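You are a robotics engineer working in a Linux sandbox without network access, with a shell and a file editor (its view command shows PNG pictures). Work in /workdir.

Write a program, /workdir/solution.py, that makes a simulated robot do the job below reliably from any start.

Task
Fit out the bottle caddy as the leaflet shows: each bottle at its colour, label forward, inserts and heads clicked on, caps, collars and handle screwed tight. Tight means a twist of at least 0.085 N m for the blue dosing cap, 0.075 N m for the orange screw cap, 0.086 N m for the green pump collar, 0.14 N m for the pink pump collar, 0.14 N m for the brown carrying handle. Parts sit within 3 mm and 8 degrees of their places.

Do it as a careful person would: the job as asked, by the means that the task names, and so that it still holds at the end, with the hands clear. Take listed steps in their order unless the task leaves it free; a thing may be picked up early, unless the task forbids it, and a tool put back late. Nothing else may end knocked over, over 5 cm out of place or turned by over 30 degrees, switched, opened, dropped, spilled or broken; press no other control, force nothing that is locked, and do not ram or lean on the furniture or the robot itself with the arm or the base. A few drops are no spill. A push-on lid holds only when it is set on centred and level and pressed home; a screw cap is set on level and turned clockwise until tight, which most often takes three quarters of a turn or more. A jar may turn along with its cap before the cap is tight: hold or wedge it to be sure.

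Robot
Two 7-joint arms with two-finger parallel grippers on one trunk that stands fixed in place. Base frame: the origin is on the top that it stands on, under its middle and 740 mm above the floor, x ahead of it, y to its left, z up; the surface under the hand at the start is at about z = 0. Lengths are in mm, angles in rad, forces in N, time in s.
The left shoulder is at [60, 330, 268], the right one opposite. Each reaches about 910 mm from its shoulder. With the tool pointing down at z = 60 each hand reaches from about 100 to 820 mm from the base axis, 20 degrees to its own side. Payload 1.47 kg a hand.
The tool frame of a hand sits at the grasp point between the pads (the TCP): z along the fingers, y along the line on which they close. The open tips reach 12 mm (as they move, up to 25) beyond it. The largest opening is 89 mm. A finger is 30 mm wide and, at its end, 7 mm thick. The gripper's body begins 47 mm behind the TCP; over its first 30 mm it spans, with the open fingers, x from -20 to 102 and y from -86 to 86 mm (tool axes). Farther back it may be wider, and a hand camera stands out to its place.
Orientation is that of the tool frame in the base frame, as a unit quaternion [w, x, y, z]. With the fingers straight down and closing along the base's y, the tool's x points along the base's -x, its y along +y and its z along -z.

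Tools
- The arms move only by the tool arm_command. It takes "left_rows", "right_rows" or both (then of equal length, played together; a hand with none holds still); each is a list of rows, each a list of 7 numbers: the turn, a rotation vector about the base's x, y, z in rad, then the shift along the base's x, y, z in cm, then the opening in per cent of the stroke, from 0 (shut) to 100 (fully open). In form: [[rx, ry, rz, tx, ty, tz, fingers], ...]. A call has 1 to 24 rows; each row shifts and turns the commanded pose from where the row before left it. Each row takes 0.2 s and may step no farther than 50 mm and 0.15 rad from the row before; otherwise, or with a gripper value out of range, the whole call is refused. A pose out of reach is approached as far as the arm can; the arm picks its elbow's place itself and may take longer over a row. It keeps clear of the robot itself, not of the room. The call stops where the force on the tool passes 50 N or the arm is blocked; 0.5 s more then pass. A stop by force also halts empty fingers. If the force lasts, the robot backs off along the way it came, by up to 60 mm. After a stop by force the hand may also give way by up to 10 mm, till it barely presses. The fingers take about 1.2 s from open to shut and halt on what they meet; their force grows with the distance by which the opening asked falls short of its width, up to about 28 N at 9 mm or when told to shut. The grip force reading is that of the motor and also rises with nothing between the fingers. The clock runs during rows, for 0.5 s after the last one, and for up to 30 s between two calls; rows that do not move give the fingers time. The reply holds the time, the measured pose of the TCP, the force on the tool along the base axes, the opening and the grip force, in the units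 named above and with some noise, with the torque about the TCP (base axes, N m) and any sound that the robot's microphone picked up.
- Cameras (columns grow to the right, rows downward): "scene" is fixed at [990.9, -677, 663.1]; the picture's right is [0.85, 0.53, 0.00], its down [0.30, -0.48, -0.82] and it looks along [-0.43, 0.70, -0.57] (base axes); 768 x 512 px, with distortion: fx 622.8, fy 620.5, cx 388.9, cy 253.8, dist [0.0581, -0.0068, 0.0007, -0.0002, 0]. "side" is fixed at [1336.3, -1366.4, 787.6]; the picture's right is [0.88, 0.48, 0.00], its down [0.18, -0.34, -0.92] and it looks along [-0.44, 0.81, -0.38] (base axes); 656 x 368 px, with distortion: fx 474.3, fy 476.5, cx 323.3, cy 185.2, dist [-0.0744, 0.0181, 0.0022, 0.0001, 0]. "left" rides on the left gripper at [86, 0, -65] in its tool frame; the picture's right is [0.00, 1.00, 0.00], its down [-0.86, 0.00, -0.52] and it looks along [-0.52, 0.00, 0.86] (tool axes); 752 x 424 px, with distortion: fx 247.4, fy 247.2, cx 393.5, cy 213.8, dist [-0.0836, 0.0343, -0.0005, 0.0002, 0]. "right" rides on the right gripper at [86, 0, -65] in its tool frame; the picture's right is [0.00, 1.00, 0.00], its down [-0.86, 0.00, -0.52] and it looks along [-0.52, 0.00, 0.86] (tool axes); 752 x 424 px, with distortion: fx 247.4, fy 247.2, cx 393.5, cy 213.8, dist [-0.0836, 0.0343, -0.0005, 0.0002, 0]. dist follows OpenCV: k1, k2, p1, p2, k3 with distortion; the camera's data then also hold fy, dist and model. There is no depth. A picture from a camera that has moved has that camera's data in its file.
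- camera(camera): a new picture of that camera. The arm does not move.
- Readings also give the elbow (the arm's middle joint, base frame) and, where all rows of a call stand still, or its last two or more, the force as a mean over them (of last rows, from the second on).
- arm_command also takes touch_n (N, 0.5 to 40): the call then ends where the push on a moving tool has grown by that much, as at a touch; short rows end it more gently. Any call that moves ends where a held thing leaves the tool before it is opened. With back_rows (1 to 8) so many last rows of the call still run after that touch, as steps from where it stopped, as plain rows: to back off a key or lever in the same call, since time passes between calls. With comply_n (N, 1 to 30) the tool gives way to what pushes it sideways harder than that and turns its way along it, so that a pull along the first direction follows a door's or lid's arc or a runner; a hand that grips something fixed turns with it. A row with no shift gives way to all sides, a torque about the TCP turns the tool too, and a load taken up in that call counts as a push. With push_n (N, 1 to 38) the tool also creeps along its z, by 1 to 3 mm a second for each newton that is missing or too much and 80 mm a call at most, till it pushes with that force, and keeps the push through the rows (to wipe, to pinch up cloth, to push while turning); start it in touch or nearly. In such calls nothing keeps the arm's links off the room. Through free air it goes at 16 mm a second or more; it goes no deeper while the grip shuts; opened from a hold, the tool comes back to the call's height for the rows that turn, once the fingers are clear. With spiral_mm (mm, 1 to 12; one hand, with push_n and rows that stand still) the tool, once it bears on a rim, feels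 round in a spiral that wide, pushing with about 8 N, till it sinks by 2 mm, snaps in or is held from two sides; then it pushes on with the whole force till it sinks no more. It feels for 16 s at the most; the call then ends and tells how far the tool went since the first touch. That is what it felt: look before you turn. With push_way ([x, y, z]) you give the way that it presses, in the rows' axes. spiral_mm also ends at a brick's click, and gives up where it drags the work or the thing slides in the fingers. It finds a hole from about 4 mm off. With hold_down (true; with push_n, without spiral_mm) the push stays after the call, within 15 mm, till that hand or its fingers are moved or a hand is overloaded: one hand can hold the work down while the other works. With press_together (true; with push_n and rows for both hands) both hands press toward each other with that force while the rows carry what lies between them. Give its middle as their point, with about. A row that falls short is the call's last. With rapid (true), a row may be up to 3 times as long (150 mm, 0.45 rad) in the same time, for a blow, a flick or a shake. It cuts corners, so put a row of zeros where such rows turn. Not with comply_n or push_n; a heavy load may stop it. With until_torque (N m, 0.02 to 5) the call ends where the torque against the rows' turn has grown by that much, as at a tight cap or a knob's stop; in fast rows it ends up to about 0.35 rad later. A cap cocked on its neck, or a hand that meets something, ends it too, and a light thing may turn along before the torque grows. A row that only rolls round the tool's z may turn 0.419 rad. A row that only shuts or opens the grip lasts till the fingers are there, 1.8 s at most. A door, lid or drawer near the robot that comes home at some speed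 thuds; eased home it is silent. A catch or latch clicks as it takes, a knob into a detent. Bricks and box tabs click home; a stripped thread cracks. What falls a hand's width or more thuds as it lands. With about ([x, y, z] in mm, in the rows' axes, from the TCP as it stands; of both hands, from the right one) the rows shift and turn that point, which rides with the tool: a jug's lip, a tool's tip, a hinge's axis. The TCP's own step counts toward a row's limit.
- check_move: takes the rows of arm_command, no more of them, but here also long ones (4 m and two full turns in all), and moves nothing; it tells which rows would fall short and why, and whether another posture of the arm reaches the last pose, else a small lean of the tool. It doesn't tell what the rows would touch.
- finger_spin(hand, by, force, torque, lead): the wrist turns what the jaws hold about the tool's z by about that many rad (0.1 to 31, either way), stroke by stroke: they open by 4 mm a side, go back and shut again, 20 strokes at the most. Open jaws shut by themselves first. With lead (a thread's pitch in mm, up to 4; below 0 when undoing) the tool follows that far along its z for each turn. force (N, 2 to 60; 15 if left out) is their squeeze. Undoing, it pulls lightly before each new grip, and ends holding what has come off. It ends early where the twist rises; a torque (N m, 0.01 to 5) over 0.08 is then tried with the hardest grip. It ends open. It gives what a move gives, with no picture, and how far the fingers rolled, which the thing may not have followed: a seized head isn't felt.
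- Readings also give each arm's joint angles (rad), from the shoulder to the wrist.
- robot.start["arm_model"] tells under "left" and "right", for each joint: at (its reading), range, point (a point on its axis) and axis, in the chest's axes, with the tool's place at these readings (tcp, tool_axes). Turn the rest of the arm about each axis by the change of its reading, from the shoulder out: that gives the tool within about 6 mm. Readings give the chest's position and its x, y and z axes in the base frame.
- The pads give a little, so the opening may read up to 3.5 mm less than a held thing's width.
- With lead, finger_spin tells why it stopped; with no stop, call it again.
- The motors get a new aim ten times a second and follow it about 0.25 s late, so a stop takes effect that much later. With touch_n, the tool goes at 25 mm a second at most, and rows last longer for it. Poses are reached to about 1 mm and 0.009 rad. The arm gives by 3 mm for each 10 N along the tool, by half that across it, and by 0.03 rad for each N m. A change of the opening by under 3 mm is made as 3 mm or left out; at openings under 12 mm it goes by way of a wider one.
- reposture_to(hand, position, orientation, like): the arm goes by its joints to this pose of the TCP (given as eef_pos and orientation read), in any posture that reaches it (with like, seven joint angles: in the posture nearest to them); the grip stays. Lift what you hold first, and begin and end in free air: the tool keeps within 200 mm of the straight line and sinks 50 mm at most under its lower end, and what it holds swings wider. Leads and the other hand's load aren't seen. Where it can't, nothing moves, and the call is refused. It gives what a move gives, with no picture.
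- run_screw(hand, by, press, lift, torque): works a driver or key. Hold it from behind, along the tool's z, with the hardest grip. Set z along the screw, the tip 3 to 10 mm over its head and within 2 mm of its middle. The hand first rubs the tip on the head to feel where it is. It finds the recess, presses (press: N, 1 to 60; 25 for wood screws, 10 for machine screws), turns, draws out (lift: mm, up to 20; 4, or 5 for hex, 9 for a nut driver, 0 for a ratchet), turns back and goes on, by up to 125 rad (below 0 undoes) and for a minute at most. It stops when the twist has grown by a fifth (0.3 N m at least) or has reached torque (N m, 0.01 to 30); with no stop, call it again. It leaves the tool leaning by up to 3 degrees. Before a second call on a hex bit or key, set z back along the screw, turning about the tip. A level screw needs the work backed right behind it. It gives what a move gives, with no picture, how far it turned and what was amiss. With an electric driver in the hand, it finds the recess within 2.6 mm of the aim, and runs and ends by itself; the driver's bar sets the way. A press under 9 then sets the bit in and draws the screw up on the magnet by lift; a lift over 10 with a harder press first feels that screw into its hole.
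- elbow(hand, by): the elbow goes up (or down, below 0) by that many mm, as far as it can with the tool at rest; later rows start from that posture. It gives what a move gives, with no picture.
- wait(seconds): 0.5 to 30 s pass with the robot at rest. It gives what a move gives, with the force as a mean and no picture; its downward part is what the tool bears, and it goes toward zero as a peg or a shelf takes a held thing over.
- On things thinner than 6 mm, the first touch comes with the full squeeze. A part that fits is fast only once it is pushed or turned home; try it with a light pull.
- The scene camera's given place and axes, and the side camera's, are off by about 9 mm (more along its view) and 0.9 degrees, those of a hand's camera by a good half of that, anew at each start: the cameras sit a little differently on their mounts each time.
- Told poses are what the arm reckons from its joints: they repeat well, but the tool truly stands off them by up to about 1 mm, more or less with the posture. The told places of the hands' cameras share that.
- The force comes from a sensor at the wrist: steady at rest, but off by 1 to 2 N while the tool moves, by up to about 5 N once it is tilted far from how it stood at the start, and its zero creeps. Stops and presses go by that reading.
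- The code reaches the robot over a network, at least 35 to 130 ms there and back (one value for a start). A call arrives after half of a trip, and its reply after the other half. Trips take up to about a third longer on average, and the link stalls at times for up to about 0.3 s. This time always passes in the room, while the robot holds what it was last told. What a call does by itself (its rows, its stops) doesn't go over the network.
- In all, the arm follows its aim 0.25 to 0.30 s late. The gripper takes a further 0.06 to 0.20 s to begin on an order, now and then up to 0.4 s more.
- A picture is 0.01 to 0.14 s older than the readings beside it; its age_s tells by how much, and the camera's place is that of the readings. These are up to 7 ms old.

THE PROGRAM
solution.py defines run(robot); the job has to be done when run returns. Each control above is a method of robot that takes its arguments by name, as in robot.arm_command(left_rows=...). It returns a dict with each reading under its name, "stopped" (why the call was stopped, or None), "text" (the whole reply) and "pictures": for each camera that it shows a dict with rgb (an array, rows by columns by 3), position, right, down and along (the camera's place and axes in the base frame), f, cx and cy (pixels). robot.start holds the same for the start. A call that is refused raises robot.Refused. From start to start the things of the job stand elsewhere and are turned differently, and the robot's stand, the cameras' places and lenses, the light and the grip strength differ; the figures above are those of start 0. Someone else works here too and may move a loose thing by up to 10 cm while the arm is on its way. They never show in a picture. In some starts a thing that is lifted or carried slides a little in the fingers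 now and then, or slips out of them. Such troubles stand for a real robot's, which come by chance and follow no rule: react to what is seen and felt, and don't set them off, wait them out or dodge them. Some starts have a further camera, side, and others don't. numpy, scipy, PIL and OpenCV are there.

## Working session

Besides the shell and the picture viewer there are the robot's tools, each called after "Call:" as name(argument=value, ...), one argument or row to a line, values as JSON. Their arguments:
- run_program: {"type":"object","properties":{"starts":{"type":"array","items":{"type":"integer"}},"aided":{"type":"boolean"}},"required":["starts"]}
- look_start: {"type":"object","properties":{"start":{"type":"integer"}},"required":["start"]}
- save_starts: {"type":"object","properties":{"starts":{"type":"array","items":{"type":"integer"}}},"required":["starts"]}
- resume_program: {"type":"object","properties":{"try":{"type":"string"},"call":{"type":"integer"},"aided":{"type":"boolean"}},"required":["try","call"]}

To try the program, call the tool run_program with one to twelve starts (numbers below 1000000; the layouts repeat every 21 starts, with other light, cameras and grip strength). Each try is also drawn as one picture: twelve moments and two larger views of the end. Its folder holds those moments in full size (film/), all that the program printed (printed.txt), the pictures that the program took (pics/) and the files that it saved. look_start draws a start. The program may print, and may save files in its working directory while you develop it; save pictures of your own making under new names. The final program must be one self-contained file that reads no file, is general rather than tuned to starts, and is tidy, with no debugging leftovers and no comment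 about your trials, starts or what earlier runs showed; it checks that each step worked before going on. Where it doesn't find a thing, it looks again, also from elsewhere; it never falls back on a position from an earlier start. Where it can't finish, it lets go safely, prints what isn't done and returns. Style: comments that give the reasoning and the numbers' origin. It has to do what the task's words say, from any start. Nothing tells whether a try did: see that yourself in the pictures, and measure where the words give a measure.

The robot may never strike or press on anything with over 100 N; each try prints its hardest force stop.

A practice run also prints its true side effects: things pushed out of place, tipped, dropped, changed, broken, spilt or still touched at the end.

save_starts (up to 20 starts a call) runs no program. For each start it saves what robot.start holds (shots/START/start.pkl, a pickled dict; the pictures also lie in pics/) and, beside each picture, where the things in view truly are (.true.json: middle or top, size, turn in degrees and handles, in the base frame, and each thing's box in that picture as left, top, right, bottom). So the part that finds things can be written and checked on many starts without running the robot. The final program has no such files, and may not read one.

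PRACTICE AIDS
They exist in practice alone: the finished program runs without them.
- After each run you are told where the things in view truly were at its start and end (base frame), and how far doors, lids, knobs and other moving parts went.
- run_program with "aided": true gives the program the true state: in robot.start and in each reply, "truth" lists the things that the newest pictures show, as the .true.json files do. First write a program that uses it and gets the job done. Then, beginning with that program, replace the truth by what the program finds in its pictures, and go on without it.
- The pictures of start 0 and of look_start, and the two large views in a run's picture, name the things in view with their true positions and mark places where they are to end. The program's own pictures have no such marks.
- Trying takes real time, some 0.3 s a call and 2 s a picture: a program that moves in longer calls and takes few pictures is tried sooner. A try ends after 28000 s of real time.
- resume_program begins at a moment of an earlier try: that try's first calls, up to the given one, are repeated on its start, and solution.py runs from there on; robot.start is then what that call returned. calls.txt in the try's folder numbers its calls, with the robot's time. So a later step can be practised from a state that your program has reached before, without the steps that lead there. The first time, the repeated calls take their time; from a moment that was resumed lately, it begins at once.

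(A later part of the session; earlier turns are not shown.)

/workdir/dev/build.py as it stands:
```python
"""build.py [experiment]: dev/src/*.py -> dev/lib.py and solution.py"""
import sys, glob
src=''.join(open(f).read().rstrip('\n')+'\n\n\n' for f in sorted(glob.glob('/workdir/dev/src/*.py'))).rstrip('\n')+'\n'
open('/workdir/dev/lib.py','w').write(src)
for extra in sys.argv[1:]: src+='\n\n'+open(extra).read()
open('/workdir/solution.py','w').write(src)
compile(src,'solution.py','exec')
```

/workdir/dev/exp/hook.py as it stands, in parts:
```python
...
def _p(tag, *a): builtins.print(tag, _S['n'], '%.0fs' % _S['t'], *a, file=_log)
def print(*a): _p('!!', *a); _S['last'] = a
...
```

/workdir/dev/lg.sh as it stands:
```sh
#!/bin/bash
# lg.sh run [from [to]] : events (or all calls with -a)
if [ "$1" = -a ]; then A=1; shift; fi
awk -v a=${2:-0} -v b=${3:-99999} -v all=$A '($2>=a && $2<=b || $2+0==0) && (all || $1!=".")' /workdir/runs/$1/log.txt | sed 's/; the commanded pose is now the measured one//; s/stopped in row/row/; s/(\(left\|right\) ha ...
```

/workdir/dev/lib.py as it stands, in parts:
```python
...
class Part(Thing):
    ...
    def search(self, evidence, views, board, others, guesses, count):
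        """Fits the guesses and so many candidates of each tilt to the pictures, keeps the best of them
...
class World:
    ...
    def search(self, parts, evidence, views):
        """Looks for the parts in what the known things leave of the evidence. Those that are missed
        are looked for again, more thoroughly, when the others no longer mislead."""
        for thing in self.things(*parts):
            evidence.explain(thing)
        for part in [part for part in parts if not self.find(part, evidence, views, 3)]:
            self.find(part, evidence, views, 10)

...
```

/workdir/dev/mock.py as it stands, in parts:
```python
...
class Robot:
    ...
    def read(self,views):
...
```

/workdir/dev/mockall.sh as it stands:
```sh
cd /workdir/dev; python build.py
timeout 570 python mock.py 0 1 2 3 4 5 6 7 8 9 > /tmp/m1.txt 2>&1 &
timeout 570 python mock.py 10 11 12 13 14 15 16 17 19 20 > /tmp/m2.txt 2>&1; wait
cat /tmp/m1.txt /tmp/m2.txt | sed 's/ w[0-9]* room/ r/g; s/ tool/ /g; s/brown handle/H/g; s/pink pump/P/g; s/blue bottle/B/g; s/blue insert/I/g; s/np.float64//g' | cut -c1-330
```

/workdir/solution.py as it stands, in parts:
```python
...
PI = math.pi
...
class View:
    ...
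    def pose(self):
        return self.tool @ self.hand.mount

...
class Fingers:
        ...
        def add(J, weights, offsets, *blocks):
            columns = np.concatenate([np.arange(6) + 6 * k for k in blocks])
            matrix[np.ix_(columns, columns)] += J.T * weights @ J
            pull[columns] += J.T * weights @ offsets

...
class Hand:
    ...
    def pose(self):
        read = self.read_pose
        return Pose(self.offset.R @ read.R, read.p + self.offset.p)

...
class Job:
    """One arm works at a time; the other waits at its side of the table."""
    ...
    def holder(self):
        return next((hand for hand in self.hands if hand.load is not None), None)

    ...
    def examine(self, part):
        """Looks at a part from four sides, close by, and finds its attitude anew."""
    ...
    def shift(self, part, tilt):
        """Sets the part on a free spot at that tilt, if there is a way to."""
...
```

```bash
cd /workdir/dev; echo 121; bash lg.sh 039_start121 975 1060 | head -30; echo; echo 122;  bash lg.sh 039_start122 255 480 | grep -v refit_caddy | head -50
```

```text
121
< 986 1347s search brown handle board 0.65 [622.8 -16.9 18.5] t87.5 y-178.2 err[1.0 1.0 -0.1] t87/88 y-113/52
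> 986 1347s free_up brown handle
> 986 1347s shift brown handle
< 986 1347s best_plan brown handle None
> 986 1347s shift brown handle
< 986 1347s best_plan brown handle left lean 0>0 width 25 open 48 cpu 130
> 986 1347s pick brown handle
< 995 1363s refit brown handle 0.73 nv2 [623.0 -16.9 17.9] t87.1 y173.7 err[1.2 0.9 -0.2] t87/88 y-113/52
< 1000 1368s refit brown handle 0.70 nv3 [622.8 -17.1 18.2] t87.3 y169.5 err[1.0 0.8 -0.3] t87/88 y-113/52
!! 1001 1369s brown handle: the fingers closed to 16 mm on the brown handle
> 1001 1369s recover brown handle
> 1004 1373s review
< 1017 1390s refit_caddy True [423.8 -61.2 8.0] t0.0 y1.6 err[0.8 0.8 0.0] t0/0 y92/92
> 1017 1390s examine brown handle
< 1029 1406s search brown handle board 0.70 [617.4 -14.7 18.9] t87.5 y-153.2 err[0.5 1.1 0.2] t88/88 y-113/52
> 1029 1406s free_up brown handle
> 1029 1406s shift brown handle
< 1029 1406s best_plan brown handle None
> 1029 1406s shift brown handle
< 1029 1406s best_plan brown handle left lean 0>0 width 16 open 48 cpu 138
> 1029 1406s pick brown handle
< 1038 1421s refit brown handle 0.67 nv2 [617.6 -14.8 18.9] t87.5 y-147.1 err[0.7 1.0 0.2] t88/88 y-113/52
< 1043 1425s refit brown handle 0.66 nv3 [617.7 -14.9 19.5] t87.6 y-152.6 err[0.9 0.8 0.6] t88/88 y-113/52
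< 1046 1428s follow_load left 0.56>0.55 d[0.2 0.0 -0.6] r[0.1 -0.3 -0.0] err[1.2 0.9 0.5] t88/87 y-113/51
> 1046 1428s set_down left
< 1050 1433s follow_load left 0.76>0.76 d[-0.2 0.0 0.2] r[-0.1 -0.1 0.0] err[0.7 0.1 0.7] t88/87 y-150/13
> 1056 1442s examine brown handle

122
< 272 398s follow_load right 0.73>0.76 d[0.3 -0.2 -0.2] r[0.2 -0.3 -0.1] err[-0.5 1.9 -1.3] t0/0 y90/95
< 316 462s follow_load right 0.73>0.72 d[0.2 -0.2 -0.2] r[0.2 -0.6 -0.3] err[-0.4 2.1 -1.2] t0/0 y90/95
< 357 521s follow_load right 0.72>0.71 d[0.1 -0.2 -0.1] r[0.2 -0.7 -0.2] err[-0.5 1.3 -0.8] t0/0 y90/94
< 400 582s follow_load right 0.71>0.75 d[0.2 -0.2 -0.2] r[0.1 -0.8 0.8] err[-0.1 1.1 -0.7] t0/0 y90/94
!! 437 637s pink bottle: the pink bottle does not enter its seat
> 437 637s recover pink bottle
> 437 637s review
> 456 667s place right
< 462 676s follow_load right 0.66>0.69 d[0.1 -0.2 -0.1] r[0.1 -1.0 0.6] err[-0.1 1.6 -1.0] t0/1 y90/93
< 467 679s follow_load right 0.67>0.74 d[0.0 -0.2 -0.0] r[0.2 -0.9 0.9] err[-0.5 1.6 -1.1] t0/1 y90/93
```

```bash
cd /workdir/dev; echo 124; bash lg.sh 039_start124 1124 1330 | grep -v refit_caddy | head -70
```

```text
124
< 1124 1624s refit_bottle green bottle 0.67 [422.5 -117.4 14.1] t0.0 y-0.3 err[-2.3 1.6 -1.8] t0/0 y90/91
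< 1124 1624s refit green head 0.82 nv3 [423.9 -118.5 129.2] t3.5 y5.3 err[-0.9 1.1 -1.2] t3/4 y95/92
< 1124 1624s look_over left green head 0.5 -0.8 lean 3.5 turn 5.0 err[-0.9 1.1 -1.2] t3/4 y95/92
!! 1124 1624s green head: the green head is not home
> 1124 1624s recover green head
> 1124 1624s review
> 1139 1650s examine green head
< 1151 1665s search green head board 0.65 [425.5 -117.9 128.5] t2.8 y3.3 err[0.7 1.5 -1.8] t3/4 y93/92
< 1151 1665s best_plan green head right lean 3>0 width 16 open 30 cpu 149
> 1151 1665s pick green head
< 1160 1679s refit green head 0.71 nv2 [425.1 -117.1 128.9] t0.0 y-0.6 err[0.6 1.9 -1.5] t0/4 y89/92
< 1165 1684s refit green head 0.66 nv3 [425.2 -117.2 128.9] t0.0 y-1.8 err[0.7 1.8 -1.4] t0/4 y88/92
< 1168 1686s follow_load right 0.30>0.30 d[0.1 0.0 -0.4] r[-0.0 1.5 -1.1] err[0.9 1.4 -1.4] t0/3 y90/92
< 1183 1702s refit_bottle green bottle 0.63 [424.7 -117.3 14.1] t0.0 y0.4 err[-0.1 1.7 -1.8] t0/0 y90/92
< 1183 1702s refit green head 0.70 nv3 [425.8 -118.3 129.2] t2.6 y4.2 err[1.1 1.2 -1.2] t3/2 y94/92
< 1183 1702s look_over right green head 0.6 -0.8 lean 2.6 turn 3.8 err[1.1 1.2 -1.2] t3/2 y94/92
## 1183 1702s brown handle cpu 150
> 1183 1702s examine brown handle
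< 1195 1721s search brown handle board 0.54 [532.8 56.6 18.3] t91.0 y169.1 err[0.3 1.1 -1.0] t91/91 y84/77
> 1195 1721s free_up brown handle
> 1195 1721s shift brown handle
< 1195 1721s best_plan brown handle None
> 1195 1721s shift brown handle
< 1195 1721s best_plan brown handle left lean 0>0 width 22 open 48 cpu 155
> 1198 1731s pick brown handle
< 1207 1740s refit brown handle 0.77 nv2 [530.7 55.8 17.8] t90.9 y-129.0 err[-1.8 0.2 -1.4] t91/91 y84/77
< 1212 1745s refit brown handle 0.78 nv3 [530.9 55.8 18.2] t91.3 y-114.0 err[-1.6 0.1 -1.5] t91/91 y84/77
< 1215 1748s follow_load left 0.72>0.78 d[-0.3 0.3 0.0] r[-0.8 -0.2 0.1] err[-1.5 0.7 -1.5] t91/91 y84/77
> 1215 1748s set_down left
< 1219 1753s follow_load left 0.82>0.84 d[-0.0 0.1 -0.1] r[0.1 0.1 -0.0] err[-1.1 0.0 -1.2] t91/91 y30/22
> 1225 1762s examine brown handle
< 1238 1779s search brown handle board 0.73 [529.2 341.1 13.0] t85.5 y-45.9 err[-1.3 -0.8 -1.0] t85/85 y30/57
> 1238 1779s free_up brown handle
> 1238 1779s shift brown handle
< 1238 1779s best_plan brown handle left lean 35>50 width 16 open 48 cpu 158
> 1238 1779s pick brown handle
< 1247 1795s refit brown handle 0.73 nv2 [529.1 342.6 11.6] t84.6 y-52.4 err[-1.5 0.9 -1.3] t85/85 y30/57
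< 1252 1801s refit brown handle 0.72 nv3 [529.2 342.4 11.8] t84.7 y-44.5 err[-1.4 0.6 -1.2] t85/85 y30/57
< 1255 1803s follow_load left 0.54>0.55 d[0.1 0.1 -0.1] r[0.0 0.1 -0.0] err[-1.9 0.5 -1.3] t85/85 y30/58
> 1255 1803s set_down left
!! 1256 1805s brown handle: the brown handle has slipped
> 1256 1805s recover brown handle
> 1259 1809s review
< 1271 1825s search brown handle board 0.61 [527.8 343.8 14.0] t85.7 y-138.0 err[-1.6 0.1 -0.3] t86/85 y28/57
> 1271 1825s examine brown handle
< 1283 1856s search brown handle board 0.71 [528.0 343.5 12.7] t85.4 y-138.6 err[-1.5 -0.3 -1.2] t85/85 y28/57
> 1283 1856s free_up brown handle
> 1283 1856s shift brown handle
< 1283 1856s best_plan brown handle left lean 35>50 width 16 open 48 cpu 176
> 1283 1856s pick brown handle
< 1294 1874s refit brown handle 0.68 nv2 [527.9 343.4 15.3] t86.6 y-141.6 err[-1.7 -0.6 -0.2] t87/85 y28/57
< 1299 1880s refit brown handle 0.73 nv3 [528.1 343.1 15.7] t87.0 y-142.9 err[-1.4 -0.9 -0.4] t87/85 y28/57
< 1302 1883s follow_load left 0.81>0.83 d[0.5 -0.2 1.0] r[-0.0 -0.7 -0.0] err[-0.7 -1.1 -0.3] t87/85 y29/64
> 1302 1883s set_down left
< 1307 1892s follow_load left 0.90>0.90 d[0.0 0.1 0.1] r[0.0 -0.0 -0.0] err[-0.9 0.4 2.1] t0/1 y129/-128
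> 1313 1901s examine brown handle
< 1326 1918s search brown handle board 0.72 [567.7 274.6 7.4] t0.2 y1.7 err[-2.0 -0.5 -0.6] t0/0 y92/-128
< 1326 1918s best_plan brown handle left lean 0>0 width 34 open 48 cpu 179
> 1326 1918s pick brown handle
```

```bash
cd /workdir/dev; bash lg.sh 039_start122 215 275 | head -30; bash lg.sh 039_start122 456 560 | head -30; bash lg.sh -a 039_start122 248 280 | grep '^\.' | cut -c1-150 | head -40
```

```text
< 221 328s follow_load right 0.71>0.72 d[0.2 -0.2 -0.2] r[0.2 -0.3 -0.7] err[-0.7 1.1 -1.2] t0/0 y90/97
< 221 328s refit_caddy True [424.2 29.9 8.0] t0.0 y0.0 err[-0.7 -0.1 -0.0] t0/0 y90/90
< 226 332s follow_load right 0.69>0.71 d[0.3 -0.2 -0.2] r[0.1 -0.3 -0.6] err[0.0 1.7 -1.0] t0/0 y90/96
< 226 332s refit_caddy True [424.4 30.0 8.0] t0.0 y0.0 err[-0.5 -0.0 -0.0] t0/0 y90/90
< 272 398s follow_load right 0.73>0.76 d[0.3 -0.2 -0.2] r[0.2 -0.3 -0.1] err[-0.5 1.9 -1.3] t0/0 y90/95
< 272 398s refit_caddy True [424.4 30.0 8.0] t0.0 y0.0 err[-0.5 0.0 -0.0] t0/0 y90/90
> 456 667s place right
< 462 676s follow_load right 0.66>0.69 d[0.1 -0.2 -0.1] r[0.1 -1.0 0.6] err[-0.1 1.6 -1.0] t0/1 y90/93
< 462 676s refit_caddy True [423.8 30.0 8.0] t0.0 y0.0 err[-1.2 0.0 -0.0] t0/0 y90/90
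< 467 679s follow_load right 0.67>0.74 d[0.0 -0.2 -0.0] r[0.2 -0.9 0.9] err[-0.5 1.6 -1.1] t0/1 y90/93
< 467 679s refit_caddy True [424.0 30.0 8.0] t0.0 y0.0 err[-1.0 0.0 -0.0] t0/0 y90/90
< 493 720s refit_caddy True [424.2 30.3 8.0] t0.0 y0.2 err[-0.7 0.3 -0.0] t0/0 y90/90
< 493 720s refit pink bottle 0.59 nv3 [423.8 149.8 14.5] t0.0 y3.7 err[-0.1 -0.2 -1.4] t0/0 y94/93
< 493 720s look_over right pink bottle 0.5 -1.5 lean 0.0 turn 3.5 err[-0.1 -0.2 -1.4] t0/0 y94/93
## 493 720s blue bottle cpu 93
> 493 720s examine blue bottle
< 508 742s search blue bottle board 0.64 [437.1 -369.6 20.7] t89.8 y-26.0 err[0.2 0.4 -1.1] t90/90 y147/-26
> 508 742s free_up blue bottle
> 508 742s shift blue bottle
< 508 742s best_plan blue bottle right lean 55>35 width 45 open 59 cpu 98
> 508 742s pick blue bottle
< 519 758s refit blue bottle 0.62 nv2 [437.5 -368.6 18.1] t87.4 y-26.0 err[0.8 1.3 -1.6] t87/90 y29/-26
< 524 763s refit blue bottle 0.57 nv3 [437.5 -368.7 18.7] t88.1 y-25.9 err[0.8 1.2 -1.6] t88/90 y31/-26
< 527 766s follow_load right 0.40>0.41 d[-0.1 -0.1 0.2] r[-0.4 0.6 -0.4] err[0.6 1.4 -1.6] t88/90 y22/-25
> 527 766s set_down right
~~ 529 768s reposture_to was refused: it found no way there; nothing moved [0.61, 0.15, -0.29, 2.24, -0.37, 1.25, -0.53]
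< 532 772s follow_load right 0.61>0.64 d[-0.3 0.0 -0.0] r[0.4 1.2 0.1] err[-0.5 -0.4 -0.5] t1/3 y61/63
> 538 780s examine blue bottle
< 555 804s search blue bottle board 0.53 [411.2 -306.8 6.7] t0.4 y-28.0 err[-0.3 1.3 -1.2] t0/0 y62/61
< 555 804s best_plan blue bottle right lean 0>0 width 44 open 58 cpu 101
> 555 804s pick blue bottle
. 248 365s r arm 1 [424.2 148.6 122.9] F [0.1 -0.7 -0.3] Tz0.000 o45.6 j1 0.81 j7 -0.60 
. 249 367s r arm 5 [422.6 149.4 122.8] F [0.0 -1.2 -0.3] Tz0.010 o45.6 j1 0.82 j7 -0.59 
. 250 369s r arm 5 [422.7 149.6 122.3] F [0.3 -0.9 -0.5] Tz0.010 o45.6 j1 0.82 j7 -0.59 
. 251 370s r arm 24 {'touch_n': 2} [422.8 149.5 121.2] F [0.3 -1.3 0.9] Tz0.010 o45.6 j1 0.82 j7 -0.59 row 5 : TOUCH; the commanded pose now lies on t
. 252 371s r arm 1 [422.3 149.0 123.7] F [0.4 -0.8 -0.3] Tz0.010 o45.6 j1 0.82 j7 -0.59 
. 253 372s r arm 5 [424.4 150.1 122.2] F [-0.4 -0.6 -0.3] Tz0.010 o45.6 j1 0.82 j7 -0.59 
. 254 374s r arm 5 [424.4 149.9 122.6] F [-0.4 -0.6 -0.2] Tz0.000 o45.6 j1 0.82 j7 -0.59 
. 255 376s r arm 5 [423.4 150.9 122.5] F [0.0 -0.6 -0.2] Tz0.020 o45.6 j1 0.82 j7 -0.58 
. 256 377s r arm 5 [423.9 149.7 122.5] F [0.0 -1.2 -0.3] Tz0.020 o45.6 j1 0.81 j7 -0.59 
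. 257 379s r arm 24 {'touch_n': 2} [424.2 150.1 120.4] F [0.5 0.1 0.5] Tz0.000 o45.6 j1 0.81 j7 -0.59 row 7 : TOUCH; the commanded pose now lies on th
. 258 380s r arm 1 [423.9 149.7 122.8] F [-0.3 -0.8 -0.3] Tz0.010 o45.6 j1 0.81 j7 -0.59 
. 259 382s r arm 5 [422.8 150.2 122.4] F [-0.5 -0.8 -0.4] Tz0.020 o45.6 j1 0.81 j7 -0.59 
. 260 383s r arm 5 [422.9 150.3 122.4] F [-0.1 -1.0 -0.5] Tz0.020 o45.6 j1 0.81 j7 -0.59 
. 261 385s r arm 5 [422.7 149.3 122.3] F [0.0 -0.7 -0.5] Tz0.020 o45.6 j1 0.81 j7 -0.59 
. 262 386s r arm 5 [423.5 150.6 122.8] F [0.4 -0.6 -0.3] Tz0.010 o45.6 j1 0.81 j7 -0.59 
. 263 389s r arm 24 {'touch_n': 2} [423.7 150.2 119.7] F [0.3 -0.5 0.4] Tz0.010 o45.6 j1 0.81 j7 -0.59 row 8 : TOUCH; the commanded pose now lies on t
. 264 389s r arm 1 [423.5 150.3 122.8] F [-0.3 -0.3 -0.1] Tz0.010 o45.6 j1 0.81 j7 -0.59 
. 265 391s r arm 5 [423.7 148.1 122.1] F [-0.4 -0.5 -0.2] Tz0.010 o45.6 j1 0.81 j7 -0.60 
. 266 393s r arm 5 [423.9 148.9 122.3] F [-0.1 -0.8 -0.2] Tz0.010 o45.6 j1 0.81 j7 -0.59 
. 267 394s r arm 5 [424.2 148.6 122.8] F [0.1 -0.9 -0.6] Tz0.020 o45.6 j1 0.81 j7 -0.59 
. 268 396s r arm 24 {'touch_n': 2} [424.2 148.6 121.2] F [0.3 -0.3 0.4] Tz0.010 o45.6 j1 0.81 j7 -0.59 row 5 : TOUCH; the commanded pose now lies on t
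. 269 396s r arm 1 [424.1 148.8 124.3] F [-0.3 -0.6 -0.3] Tz0.000 o45.6 j1 0.81 j7 -0.59 
. 270 397s r arm 1 [423.7 149.5 125.6] F [-0.4 -0.6 0.1] Tz0.010 o45.6 j1 0.81 j7 -0.59 
. 271 398s r arm 1 [423.9 149.6 125.9] F [-0.1 -0.6 -0.1] Tz0.010 o45.6 j1 0.81 j7 -0.59 
. 272 398s camera right
. 273 400s r arm 5 [423.1 148.5 122.2] F [-0.3 -0.6 0.0] Tz0.000 o45.6 j1 0.81 j7 -0.59 
. 274 402s r arm 5 [423.1 148.5 121.8] F [0.4 -0.3 -0.5] Tz0.000 o45.6 j1 0.81 j7 -0.59 
. 275 403s r arm 5 [423.2 148.6 122.4] F [0.0 -0.8 -0.5] Tz0.000 o45.6 j1 0.81 j7 -0.59 
. 276 405s r arm 24 {'touch_n': 2} [423.3 148.8 121.1] F [-0.1 -1.0 0.5] Tz0.000 o45.6 j1 0.81 j7 -0.59 row 6 : TOUCH; the commanded pose now lies on 
. 277 406s r arm 1 [423.2 148.3 124.0] F [-0.1 -0.5 -0.4] Tz0.010 o45.6 j1 0.81 j7 -0.59 
. 278 407s r arm 5 [424.6 150.6 122.7] F [-0.2 -0.7 -0.2] Tz0.010 o45.6 j1 0.81 j7 -0.59 
. 279 409s r arm 5 [424.3 150.9 122.2] F [-0.4 -1.1 -0.2] Tz0.000 o45.2 j1 0.81 j7 -0.59 
. 280 411s r arm 24 {'touch_n': 2} [423.9 151.2 119.3] F [-0.7 -0.5 0.6] Tz0.000 o45.2 j1 0.81 j7 -0.59 row 8 : TOUCH; the commanded pose now lies on 
```

```bash
cd /workdir/dev; bash lg.sh -a 039_start122 185 226 | grep -v camera | cut -c1-150 | tail -42; python - <<'E'
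import glob,re
# openings while a bottle is held, and yaw errors
for f in sorted(glob.glob('/workdir/runs/03[3-9]*/log.txt')):
    part=None; o=None; out=[]
    for l in open(f):
        if l.startswith('##'): part=' '.join(l.split()[3:5])
        m=re.search(r' o([\d.]+) j1',l)
        if m: o=float(m.group(1))
        if l.startswith('>') and ' place ' in l and 'bottle' in part: out.append(o)
    print(f.split('/')[3],out)
E
```

```text
## 185 281s pink bottle cpu 84
> 185 281s examine pink bottle
. 186 286s r arm 18 [410.9 -166.8 149.6] F [0.5 -0.6 0.1] Tz0.010 o54.0 j1 0.41 j7 2.40 
. 187 286s r arm 1 [410.7 -166.5 150.0] F [0.3 -0.6 0.1] Tz0.010 o54.0 j1 0.41 j7 2.40 
. 189 290s r arm 12 [410.8 -166.3 149.6] F [-0.1 -0.8 -0.5] Tz0.020 o54.0 j1 0.52 j7 0.81 
. 190 290s r arm 1 [410.8 -166.1 149.5] F [0.1 -0.9 -0.6] Tz0.020 o54.0 j1 0.52 j7 0.81 
. 192 294s r arm 12 [411.3 -166.6 149.2] F [-0.2 -0.8 -0.5] Tz0.010 o54.0 j1 0.71 j7 -0.75 
. 193 294s r arm 1 [411.2 -166.5 149.2] F [-0.2 -0.8 -0.3] Tz0.010 o54.0 j1 0.71 j7 -0.75 
. 195 297s r arm 12 [410.6 -166.3 149.6] F [0.2 -0.7 0.1] Tz0.020 o54.0 j1 0.83 j7 -2.32 
. 196 298s r arm 1 [410.7 -166.3 149.6] F [0.0 -0.6 -0.1] Tz0.020 o54.0 j1 0.83 j7 -2.32 
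< 197 298s search pink bottle board 0.58 [411.6 -166.4 7.1] t0.2 y-91.5 err[-0.2 0.4 -0.8] t0/0 y-1/0
< 197 298s best_plan pink bottle right lean 0>0 width 44 open 58 cpu 86
> 197 298s pick pink bottle
. 198 305s r arm 21 [411.0 -166.3 205.5] F [-0.5 -0.5 -0.3] Tz0.010 o58.0 j1 0.54 j7 0.49 
. 199 306s r arm 1 [411.0 -166.5 205.2] F [-0.2 -0.3 -0.5] Tz0.010 o58.0 j1 0.54 j7 0.49 
. 201 308s r arm 7 [341.4 -164.5 71.7] F [-0.6 -0.9 0.0] Tz0.010 o58.0 j1 0.56 j7 0.56 
. 202 309s r arm 1 [340.8 -164.9 71.5] F [0.1 -1.1 -0.5] Tz0.020 o58.0 j1 0.56 j7 0.56 
. 204 310s r arm 4 [412.1 -167.1 148.9] F [0.1 -1.3 -0.8] Tz0.000 o58.0 j1 0.51 j7 0.47 
. 205 311s r arm 1 [411.5 -166.9 148.6] F [0.2 -1.1 -0.6] Tz0.010 o58.0 j1 0.52 j7 0.47 
< 206 311s refit pink bottle 0.53 nv2 [412.7 -166.5 7.4] t0.0 y-95.8 err[0.7 0.4 -0.5] t0/0 y-6/0
. 207 312s r arm 1 [411.5 -166.9 148.6] F [0.1 -0.9 0.3] Tz0.010 o58.0 j1 0.51 j7 0.55 
. 208 314s r arm 3 {'touch_n': 6} [412.1 -166.5 107.2] F [-0.3 -1.0 -0.3] Tz0.010 o58.0 j1 0.50 j7 0.54 
. 209 316s r arm 2 {'touch_n': 6} [412.4 -166.5 83.0] F [0.3 -1.1 -0.3] Tz0.020 o58.0 j1 0.50 j7 0.54 
. 210 317s r arm 1 [412.3 -166.6 82.9] F [-0.1 -0.9 -0.6] Tz0.010 o58.0 j1 0.50 j7 0.54 
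< 211 317s refit pink bottle 0.50 nv3 [412.7 -166.4 7.2] t0.0 y-94.1 err[0.7 0.4 -0.7] t0/0 y-4/0
. 212 319s r arm 1 [412.3 -166.6 83.2] F [0.0 -1.0 -0.5] Tz0.020 o45.6 j1 0.50 j7 0.54 
. 213 320s r arm 1 [412.3 -166.5 83.2] F [0.2 -1.2 -0.4] Tz0.010 o45.6 j1 0.50 j7 0.54 
< 214 320s follow_load right 0.44>0.49 d[-0.9 0.2 0.1] r[0.1 -1.5 -5.8] err[0.8 0.7 -0.8] t0/0 y-6/0
> 214 320s place right
. 215 321s r arm 3 [411.4 -167.1 140.6] F [0.1 -0.8 -0.8] Tz0.020 o45.6 j1 0.50 j7 0.55 
. 216 325s r arm 15 [423.8 80.4 210.0] F [0.0 -0.8 -0.1] Tz0.010 o45.6 j1 0.76 j7 -0.70 
. 217 326s r arm 1 [423.8 80.2 210.7] F [-0.3 -0.9 -0.5] Tz0.000 o45.6 j1 0.76 j7 -0.71 
. 219 328s r arm 6 [423.5 149.9 139.7] F [-0.1 -0.5 -0.8] Tz0.020 o45.6 j1 0.82 j7 -0.61 
. 220 328s r arm 1 [423.6 149.7 140.0] F [0.1 -0.8 -0.6] Tz0.010 o45.6 j1 0.82 j7 -0.61 
< 221 328s follow_load right 0.71>0.72 d[0.2 -0.2 -0.2] r[0.2 -0.3 -0.7] err[-0.7 1.1 -1.2] t0/0 y90/97
< 221 328s refit_caddy True [424.2 29.9 8.0] t0.0 y0.0 err[-0.7 -0.1 -0.0] t0/0 y90/90
. 222 329s r arm 1 [423.6 149.7 139.9] F [0.1 -0.7 -0.5] Tz0.020 o45.6 j1 0.82 j7 -0.61 
. 223 330s r arm 1 {'touch_n': 6} [424.2 149.3 128.1] F [0.1 -1.0 -0.2] Tz0.000 o45.6 j1 0.82 j7 -0.60 
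. 224 331s r arm 1 [424.1 149.4 125.6] F [0.0 -0.8 -0.6] Tz0.010 o45.6 j1 0.82 j7 -0.60 
. 225 332s r arm 1 [424.1 149.4 125.8] F [-0.2 -1.0 -0.7] Tz0.010 o45.6 j1 0.82 j7 -0.60 
< 226 332s follow_load right 0.69>0.71 d[0.3 -0.2 -0.2] r[0.1 -0.3 -0.6] err[0.0 1.7 -1.0] t0/0 y90/96
< 226 332s refit_caddy True [424.4 30.0 8.0] t0.0 y0.0 err[-0.5 -0.0 -0.0] t0/0 y90/90
033_start10 [44.1, 44.1, 44.1, 44.4]
033_start14 [45.2, 44.0, 44.0, 44.4]
033_start15 [43.9, 43.9, 44.5, 43.9]
033_start16 [44.0, 44.0]
033_start17 [43.9, 43.9, 45.1, 43.9]
033_start19 [43.9, 43.9, 44.5, 43.9]
033_start20 [44.1, 44.1, 44.1]
033_start24 [43.9, 43.9, 43.9, 43.9]
033_start33 [43.9, 43.9, 43.9, 43.9]
033_start34 [44.4, 44.0, 44.0]
034_start16 [44.0, 44.0, 44.0, 45.0]
034_start20 [44.1, 44.1, 44.5, 44.1]
034_start34 [44.4, 44.0, 44.0, 44.0, 44.0, 44.0]
034_start43 [43.9, 43.9, 43.9, 43.9]
034_start44 [43.9, 43.9, 43.9, 43.9]
034_start45 [44.0, 44.0, 44.0, 44.0]
034_start46 [43.9, 43.9, 44.5, 44.5]
034_start47 [43.9, 43.9, 43.9, 43.9]
034_start49 [44.1, 44.1, 44.1, 44.1]
034_start54 [43.9, 43.9, 43.9, 43.9]
035_start63 [44.0, 44.0, 44.0, 44.0]
035_start69 [44.0, 44.0, 44.0, 44.0]
035_start71 [44.0, 44.0, 44.0, 44.9]
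035_start72 [44.0, 44.0, 44.0, 44.0]
035_start73 [43.9, 44.5, 43.9, 44.7]
035_start74 [44.0, 44.0, 44.0, 44.0]
035_start77 [44.1, 44.1, 44.1, 44.1]
035_start78 [44.0, 44.0, 44.0, 44.0]
035_start80 [43.9, 43.9, 43.9, 43.9]
035_start81 [44.4, 44.0, 44.0, 44.0]
038_start111 []
039_start115 [43.9, 43.9, 43.9, 43.9]
039_start116 [44.5, 44.0, 44.0, 44.0]
039_start117 [44.5, 44.1, 44.1, 44.8]
039_start118 [44.0, 44.0, 44.0, 44.0]
039_start119 [44.1, 44.1, 44.1, 44.3]
039_start120 [43.9, 43.9, 44.4, 43.9]
039_start121 [44.0, 44.0, 44.0, 44.4]
039_start122 [44.0, 44.0, 45.6, 88.8, 44.0]
039_start123 [44.5, 44.0, 44.0, 44.0]
039_start124 [43.9, 43.9, 44.5, 43.9]
```

```bash
cd /workdir/dev; python - <<'E'
import glob,re,numpy as np,collections
D=collections.defaultdict(list)
for f in sorted(glob.glob('/workdir/runs/03[4-9]*/log.txt')):
    started=False
    for l in open(f):
        if l.startswith('##'): started=True
        m=re.search(r'(search|refit) (\w+) (bottle|head) .*?(nv\d)? \[.*err\[.*\] t(\d+)/(\d+) y(-?\d+)/(-?\d+) age0',l)
        if m and started and int(m.group(6))<3 and int(m.group(5))<8:
            z=float(re.search(r'\[\S+ \S+ (\S+)\]',l).group(1))
            if z>12: continue
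            e=(int(m.group(7))-int(m.group(8))+180)%360-180
            D[(m.group(3) if m.group(3)=='bottle' else m.group(2)+' head',m.group(1),m.group(4))].append(e)
for k,v in sorted(D.items(),key=str):
    v=np.array(v); print(k,len(v),'rms %.1f'%np.sqrt((np.clip(v,-15,15)**2).mean()),sorted(collections.Counter(np.abs(v).tolist()).items()))
E
```

```text
('bottle', 'refit', 'nv2') 124 rms 1.2 [(0, 54), (1, 55), (2, 9), (3, 3), (4, 2), (6, 1)]
('bottle', 'refit', 'nv3') 124 rms 0.9 [(0, 66), (1, 51), (2, 6), (4, 1)]
('bottle', 'search', None) 125 rms 1.3 [(0, 29), (1, 61), (2, 32), (3, 3)]
('green head', 'refit', 'nv2') 31 rms 1.1 [(0, 10), (1, 15), (2, 6)]
('green head', 'refit', 'nv3') 31 rms 1.6 [(0, 6), (1, 15), (2, 5), (3, 5)]
('green head', 'search', None) 33 rms 1.8 [(0, 9), (1, 13), (2, 6), (3, 2), (4, 2), (5, 1)]
('pink head', 'refit', 'nv2') 28 rms 1.0 [(0, 12), (1, 12), (2, 4)]
('pink head', 'refit', 'nv3') 28 rms 1.3 [(0, 10), (1, 11), (2, 6), (3, 1)]
('pink head', 'search', None) 30 rms 1.4 [(0, 17), (1, 12), (7, 1)]
```

```bash
sleep 575; cat /tmp/n0.txt /tmp/n1.txt | grep -v 's$'; cat /tmp/n0.txt /tmp/n1.txt | wc -l
```

```text
033_start10 62s ghea 0.54 [-0.  1. -2.] t3 y81;
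033_start33 61s bcap 0.65 [-3. -1. -3.] t2 y0; ocap 0.62 [-3. -1. -3.] t1 y0;
20
```

```bash
sleep 575; cat /tmp/n0.txt /tmp/n1.txt | wc -l
```

```text
38
```

```bash
sleep 575; cat /tmp/n0.txt /tmp/n1.txt | grep -v 's$'; cat /tmp/n0.txt /tmp/n1.txt | wc -l
```

```text
033_start10 62s ghea 0.54 [-0.  1. -2.] t3 y81;
033_start33 61s bcap 0.65 [-3. -1. -3.] t2 y0; ocap 0.62 [-3. -1. -3.] t1 y0;
039_start117 67s bcap 0.27 [-0.  2. -3.] t0 y0;
035_start69 64s pbot 0.61 [-0.  1. -1.] t0 y91;
035_start74 63s bcap 0.33 [-0.  1. -2.] t2 y0;
035_start78 59s bbot 0.53 [-1. -4. -1.] t1 y0;
035_start81 63s ghea 0.62 [-0.  0. -2.] t2 y17;
039_start120 63s bbot 0.52 [-2. -3. -1.] t1 y0;
50
```

```bash
cd /workdir/dev; bash mockall.sh | cut -c1-260
```

```text
0 t1562 cpu41 19 250 1189 j1 0.21 j7 2.75  B t90 r 35>55 r20; I t29 r 15>32 r20; P t84 l 27>57 r20; H t82 l 27>55 r20
1 t1531 cpu40 19 256 1203 j1 0.27 j7 2.74  P t84 l 0>0 r20; P t84 r 49>35 r20; H t90 l 0>0 r14; H t90 l 35>55 r20
2 t1484 cpu34 8 236 1108 j1 0.24 j7 2.86  P t83 l 0>0 r10; P t83 r 55>28 r20; H t85 r 49>36 r14
3 t1620 cpu45 17 270 1254 j1 0.21 j7 2.75  B t90 l 15>15 r14; B t90 r 35>55 r20; I t39 r 15>42 r20; P t83 l 27>56 r10; H t91 l 0>0 r14; H t91 l 35>56 r20
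4 t1446 cpu33 15 232 1107 j1 0.24 j7 2.75  B t91 r 35>56 r20; P t85 l 49>36 r11
5 t1468 cpu33 15 240 1127 j1 0.28 j7 2.74  P t83 l 55>28 r18; green collar t27 l 15>42 r20; H t88 l 55>33 r4
6 t1414 cpu29 15 226 1075 j1 0.22 j7 2.75  P t84 l 27>57 r20; H t83 l 42>41 r15
7 t1533 cpu34 24 250 1193 j1 0.21 j7 2.74  I t25 r 15>28 r20; P t83 l 27>56 r20; green head t92 l 35>33 r20; H t84 r 55>29 r20
8 t1504 cpu34 18 246 1166 j1 0.19 j7 2.80  P t84 l 27>57 r20; H t91 l 15>15 r20; H t91 l 35>56 r20
9 t1483 cpu36 15 246 1156 j1 0.16 j7 2.74  P t83 l 0>0 r20; P t83 r 27>56 r20; H t88 l 0>0 r20; H t88 l 35>53 r20
10 t1580 cpu39 23 260 1231 j1 0.22 j7 2.76  B t91 r 30>30 r20; B t91 r 55>36 r20; I t41 r 15>50 r20; P t84 l 35>49 r20; H t85 r 35>50 r12
11 t1420 cpu34 10 232 1090 j1 0.20 j7 2.75  P t84 l 0>0 r19; P t84 l 55>29 r18
12 t1498 cpu34 17 250 1171 j1 0.20 j7 2.75  I t69 l 0>39 r20; P t84 l 27>57 r20; pink head t90 l 15>39 r20; H t88 r 42>46 r14
13 t1680 cpu51 23 280 1314 j1 0.17 j7 2.74  orange bottle t90 r 0>0 r20; orange bottle t90 r 35>55 r20; I t25 r 15>28 r20; P t91 l 0>0 r20; P t91 r 55>36 r20; H t91 l 15>15 r20; H t91 l 35>56 r20
14 t1649 cpu46 21 274 1282 j1 0.21 j7 2.77  I t30 r 15>33 r20; P t83 l 27>56 r20; green collar t24 l 15>33 r20; pink head t26 l 26>0 r20; H t88 r 0>0 r15; H t88 r 55>33 r20
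15 t1615 cpu44 22 270 1272 j1 0.23 j7 2.73 {('pink head', 'P'): (2.5), ('pink head', 'stand'): (2.0)} B t90 r 55>35 r20; I t35 r 0>11 r10; P t83 l 15>15 r10; P t83 r 55>28 r20; H t84 l 27>57 r17
16 t1439 cpu33 15 236 1113 j1 0.26 j7 2.75  P t84 l 49>35 r6; H t88 l 0>0 r20; H t88 l 35>53 r20
17 t1616 cpu41 21 270 1267 j1 0.25 j7 2.75  B t91 r 55>36 r20; I t26 r 15>29 r20; P t83 l 27>56 r20; green head t90 l 0>0 r20; green head t90 l 27>39 r20; H t91 l 35>56 r14
19 t1548 cpu37 23 256 1208 j1 0.18 j7 2.81  B t91 r 15>15 r20; B t91 r 42>49 r20; P t84 l 27>57 r18; H t91 l 0>0 r14; H t91 l 35>56 r20
20 t1620 cpu42 21 270 1270 j1 0.21 j7 2.82  B t90 r 30>30 r20; B t90 r 55>35 r20; I t35 l 15>38 r20; P t85 l 35>50 r15; H t91 l 0>0 r20; H t91 l 35>56 r20
```

```bash
cd /workdir/dev; (A=3 python fuzz.py 0 100 > /tmp/f0.txt 2>&1 &); (A=3 python fuzz.py 100 200 > /tmp/f1.txt 2>&1 &); sleep 570; cat /tmp/f?.txt | cut -c1-3 | sort | uniq -c
```

```text
      3 4:3
      1 4:4
     15 BAD
    162 ok 
```

```bash
cd /workdir/dev; while pgrep -f fuzz.py >/dev/null; do sleep 5; done; cat /tmp/f?.txt | cut -c1-3 | sort | uniq -c; grep -h -v '^ok' /tmp/f?.txt | cut -c1-175
```

```text
      3 4:3
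      1 4:4
     16 BAD
    184 ok 
BAD 10 brown handle t86 at [507.  72.  24.] board, 2 from caddy, caddy 2 | brown handle: no way was found to grip the brown handle | brown handle: no way was found to grip the
BAD 16 pink pump t83 at [450. 196.  21.] board, 15 from stand, caddy 57 | pink pump: no way was found to grip the pink pump | pink pump: no way was found to grip the pink pump
BAD 24 orange insert t70 at [472. -63.  20.] board, 3 from caddy, caddy 3 | orange insert: no way was found to grip the orange insert | orange insert: no way was found to grip
BAD 61 orange insert t70 at [439. -80.  20.] board, 27 from caddy, caddy 27 | orange insert: no way was found to grip the orange insert | orange insert: no way was found to gr
BAD 74 green head t180 at [375. -76.  17.] board, 2 from caddy, caddy 2 | green head: no way was found to grip the green head | green head: no way was found to grip the green 
BAD 83 orange insert t120 at [543. -84.  19.] board, 35 from brown handle, caddy 70 | orange insert: the orange insert did not come to rest where it can be gripped | orange in
BAD 103 orange insert t120 at [526. -23.  19.] board, 49 from brown handle, caddy 53 | orange insert: the orange insert did not come to rest where it can be gripped | orange i
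BAD 117 green head t90 at [470.  27.  16.] board, 1 from caddy, caddy 1 | green head: no way was found to grip the green head | green head: no way was found to grip the green 
BAD 127 blue bottle t90 at [ 284. -238.   22.] table, 8 from leaflet, caddy 77 | blue bottle: no way was found to grip the blue bottle | blue bottle: no way was found to grip 
BAD 135 green pump t83 at [454.  44.  17.] board, 20 from brown handle, caddy 21 | green pump: no way was found to grip the green pump | green pump: no way was found to grip t
BAD 144 pink collar t180 at [460. 108.  17.] board, 4 from caddy, caddy 4 | pink collar: no way was found to grip the pink collar | pink collar: no way was found to grip the p
BAD 147 brown handle t86 at [428. -78.  24.] board, 2 from caddy, caddy 2 | brown handle: no way was found to grip the brown handle | brown handle: no way was found to grip th
BAD 155 orange insert t120 at [507.  37.  19.] board, 12 from pink collar, caddy 36 | orange insert: the orange insert did not come to rest where it can be gripped | orange in
BAD 162 blue bottle t90 at [ 273. -332.   22.] table, 48 from leaflet, caddy 93 | blue bottle: the right arm has no safe posture for a move | blue bottle: the right arm has no
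BAD 180 green pump t83 at [448. 320.  17.] board, 6 from stand, caddy 70 | green pump: the green pump did not come to rest where it can be gripped | green pump: the green pump
BAD 187 pink bottle t90 at [520. -96.  30.] board, 8 from orange cap, caddy 16 | pink bottle: the right arm has no safe posture for a move | pink bottle: the pink bottle was n
4:34 365 orange bottle L0 | 0.27 [-1  0  4] t0 | 0.70 [-1  0 -1] t0 true t 0
4:34 370 orange bottle L0 | 0.41 [0 1 2] t11 | 0.71 [ 0 -1 -2] t0 true t 0
4:34 409 orange bottle L11 | 0.56 [ 0  4 -1] t7 | 0.79 [ 0 -1 -1] t11 true t 11
4:49 719 pink pump L56 | 0.45 [ 0 -3 -1] t1 | 0.43 [-1 -4  0] t0 true t 0
```

```bash
cd /workdir/dev; sed -n 70,100p exp/hook.py; cat > exp/force.py <<'E'
# force the fall-back grips once, to try them
_install = Job.install; _forced = set(); _top, _side = top_grips, side_grips
def _install2(self, part):
    global top_grips, side_grips
    if part.pose is not None and part.name not in _forced and self.holder() is None:
        _forced.add(part.name)
        lying = part.squat and abs(part.pose.tilt - PI / 2) < 0.4
        if lying or (part.name in ("orange insert", "green head") and part.pose.tilt < 0.14):
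            self.examine(part)
            top_grips = lambda p, t, asides=(0,): _top(p, t, asides) if asides != (0,) else []
            side_grips = lambda p, t, a, b, by_ends=False: _side(p, t, a, b, True) if by_ends else []
            try: ok = self.shift(part, part.pose.tilt if lying else 0.0)
            finally: top_grips, side_grips = _top, _side
            _p('!!', 'forced', part.name, lying, ok)
            if ok: self.examine(part)
    return _install(self, part)
Job.install = _install2
E
python build.py exp/hook.py exp/force.py; tail -22 ../solution.py | head -8; python -c "import ast;ast.parse(open('/workdir/solution.py').read())"
```

```text
    for p in w.parts.values(): p.last_place = s['last'][p.name]
    for h in job.hands:
        d = s['hands'][h.name]; h.mount, h.aim, h.offset = Pose(*d['mount']), Pose(*d['aim']), Pose(*d['offset']); h.balance, h.asked, h.parked = d['balance'], d['asked'], d['parked']
def _work(self):
    world = self.world; self.unfold(); world.read_survey(self.survey()); bad = []
    for kind in STEPS:
        while todo := [p for p in world.parts.values() if p.kind == kind and ONLY(p) and p not in world.fitted and p not in bad and (kind == 'handle' or all(b.colour != p.colour for b in bad))]:
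            part = min(todo, key=lambda part: PI if part.pose is None else round(part.pose.tilt, 0))
            try: self.do(part)
            except Trouble as t:
                print('GIVEUP', t); bad.append(part); self.release()
                if self.holder(): self.put_aside(self.holder())
Job.work = _work
ONLY = lambda p: True
STOP_AT = None; RESUME = None; ATTEMPTS = 3
def run(robot):
    global RESUME
    RESUME = None
    if 'scene' not in robot.start.get('pictures', {}):
        import glob
        for f in sorted(glob.glob('/workdir/runs/*/states.pkl'))[::-1]:
            for s in pickle.load(open(f, 'rb')):
                if RESUME is None and all(norm(np.array(robot.start[h + '_joint angles']) - s['hands'][h]['joints']) < 0.004 for h in ('left', 'right')): RESUME = f.split('/')[-2], s['n'], s
    if RESUME:
        s = RESUME[2]; builtins.print(RESUME[:2])
        first = pickle.load(open('/workdir/runs/%s/first.pkl' % RESUME[0], 'rb'))
        robot.start.update({k: v for k, v in first.items() if k not in robot.start}); robot.start['pictures'] = first['pictures']
        Job.unfold = lambda self: None; Job.survey0 = Job.survey; _S['n'] = RESUME[1]
        def once(self): Job.survey = Job.survey0
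        Job.survey = once; World.read_survey = lambda self, v: restore(_S['job'], s)
    pickle.dump({k: (v if k != 'pictures' else {c: dict(p, rgb=None) for c, p in v.items()}) for k, v in robot.start.items()}, open('first.pkl', 'wb'))
        job.finish()
    except Exception: print(traceback.format_exc())
    builtins.print(str(_S.get('last'))[-90:], 'cpu %.0f %dMB' % (time.process_time(), resource.getrusage(0).ru_maxrss / 1024))


# force the fall-back grips once, to try them
_install = Job.install; _forced = set(); _top, _side = top_grips, side_grips
def _install2(self, part):
```

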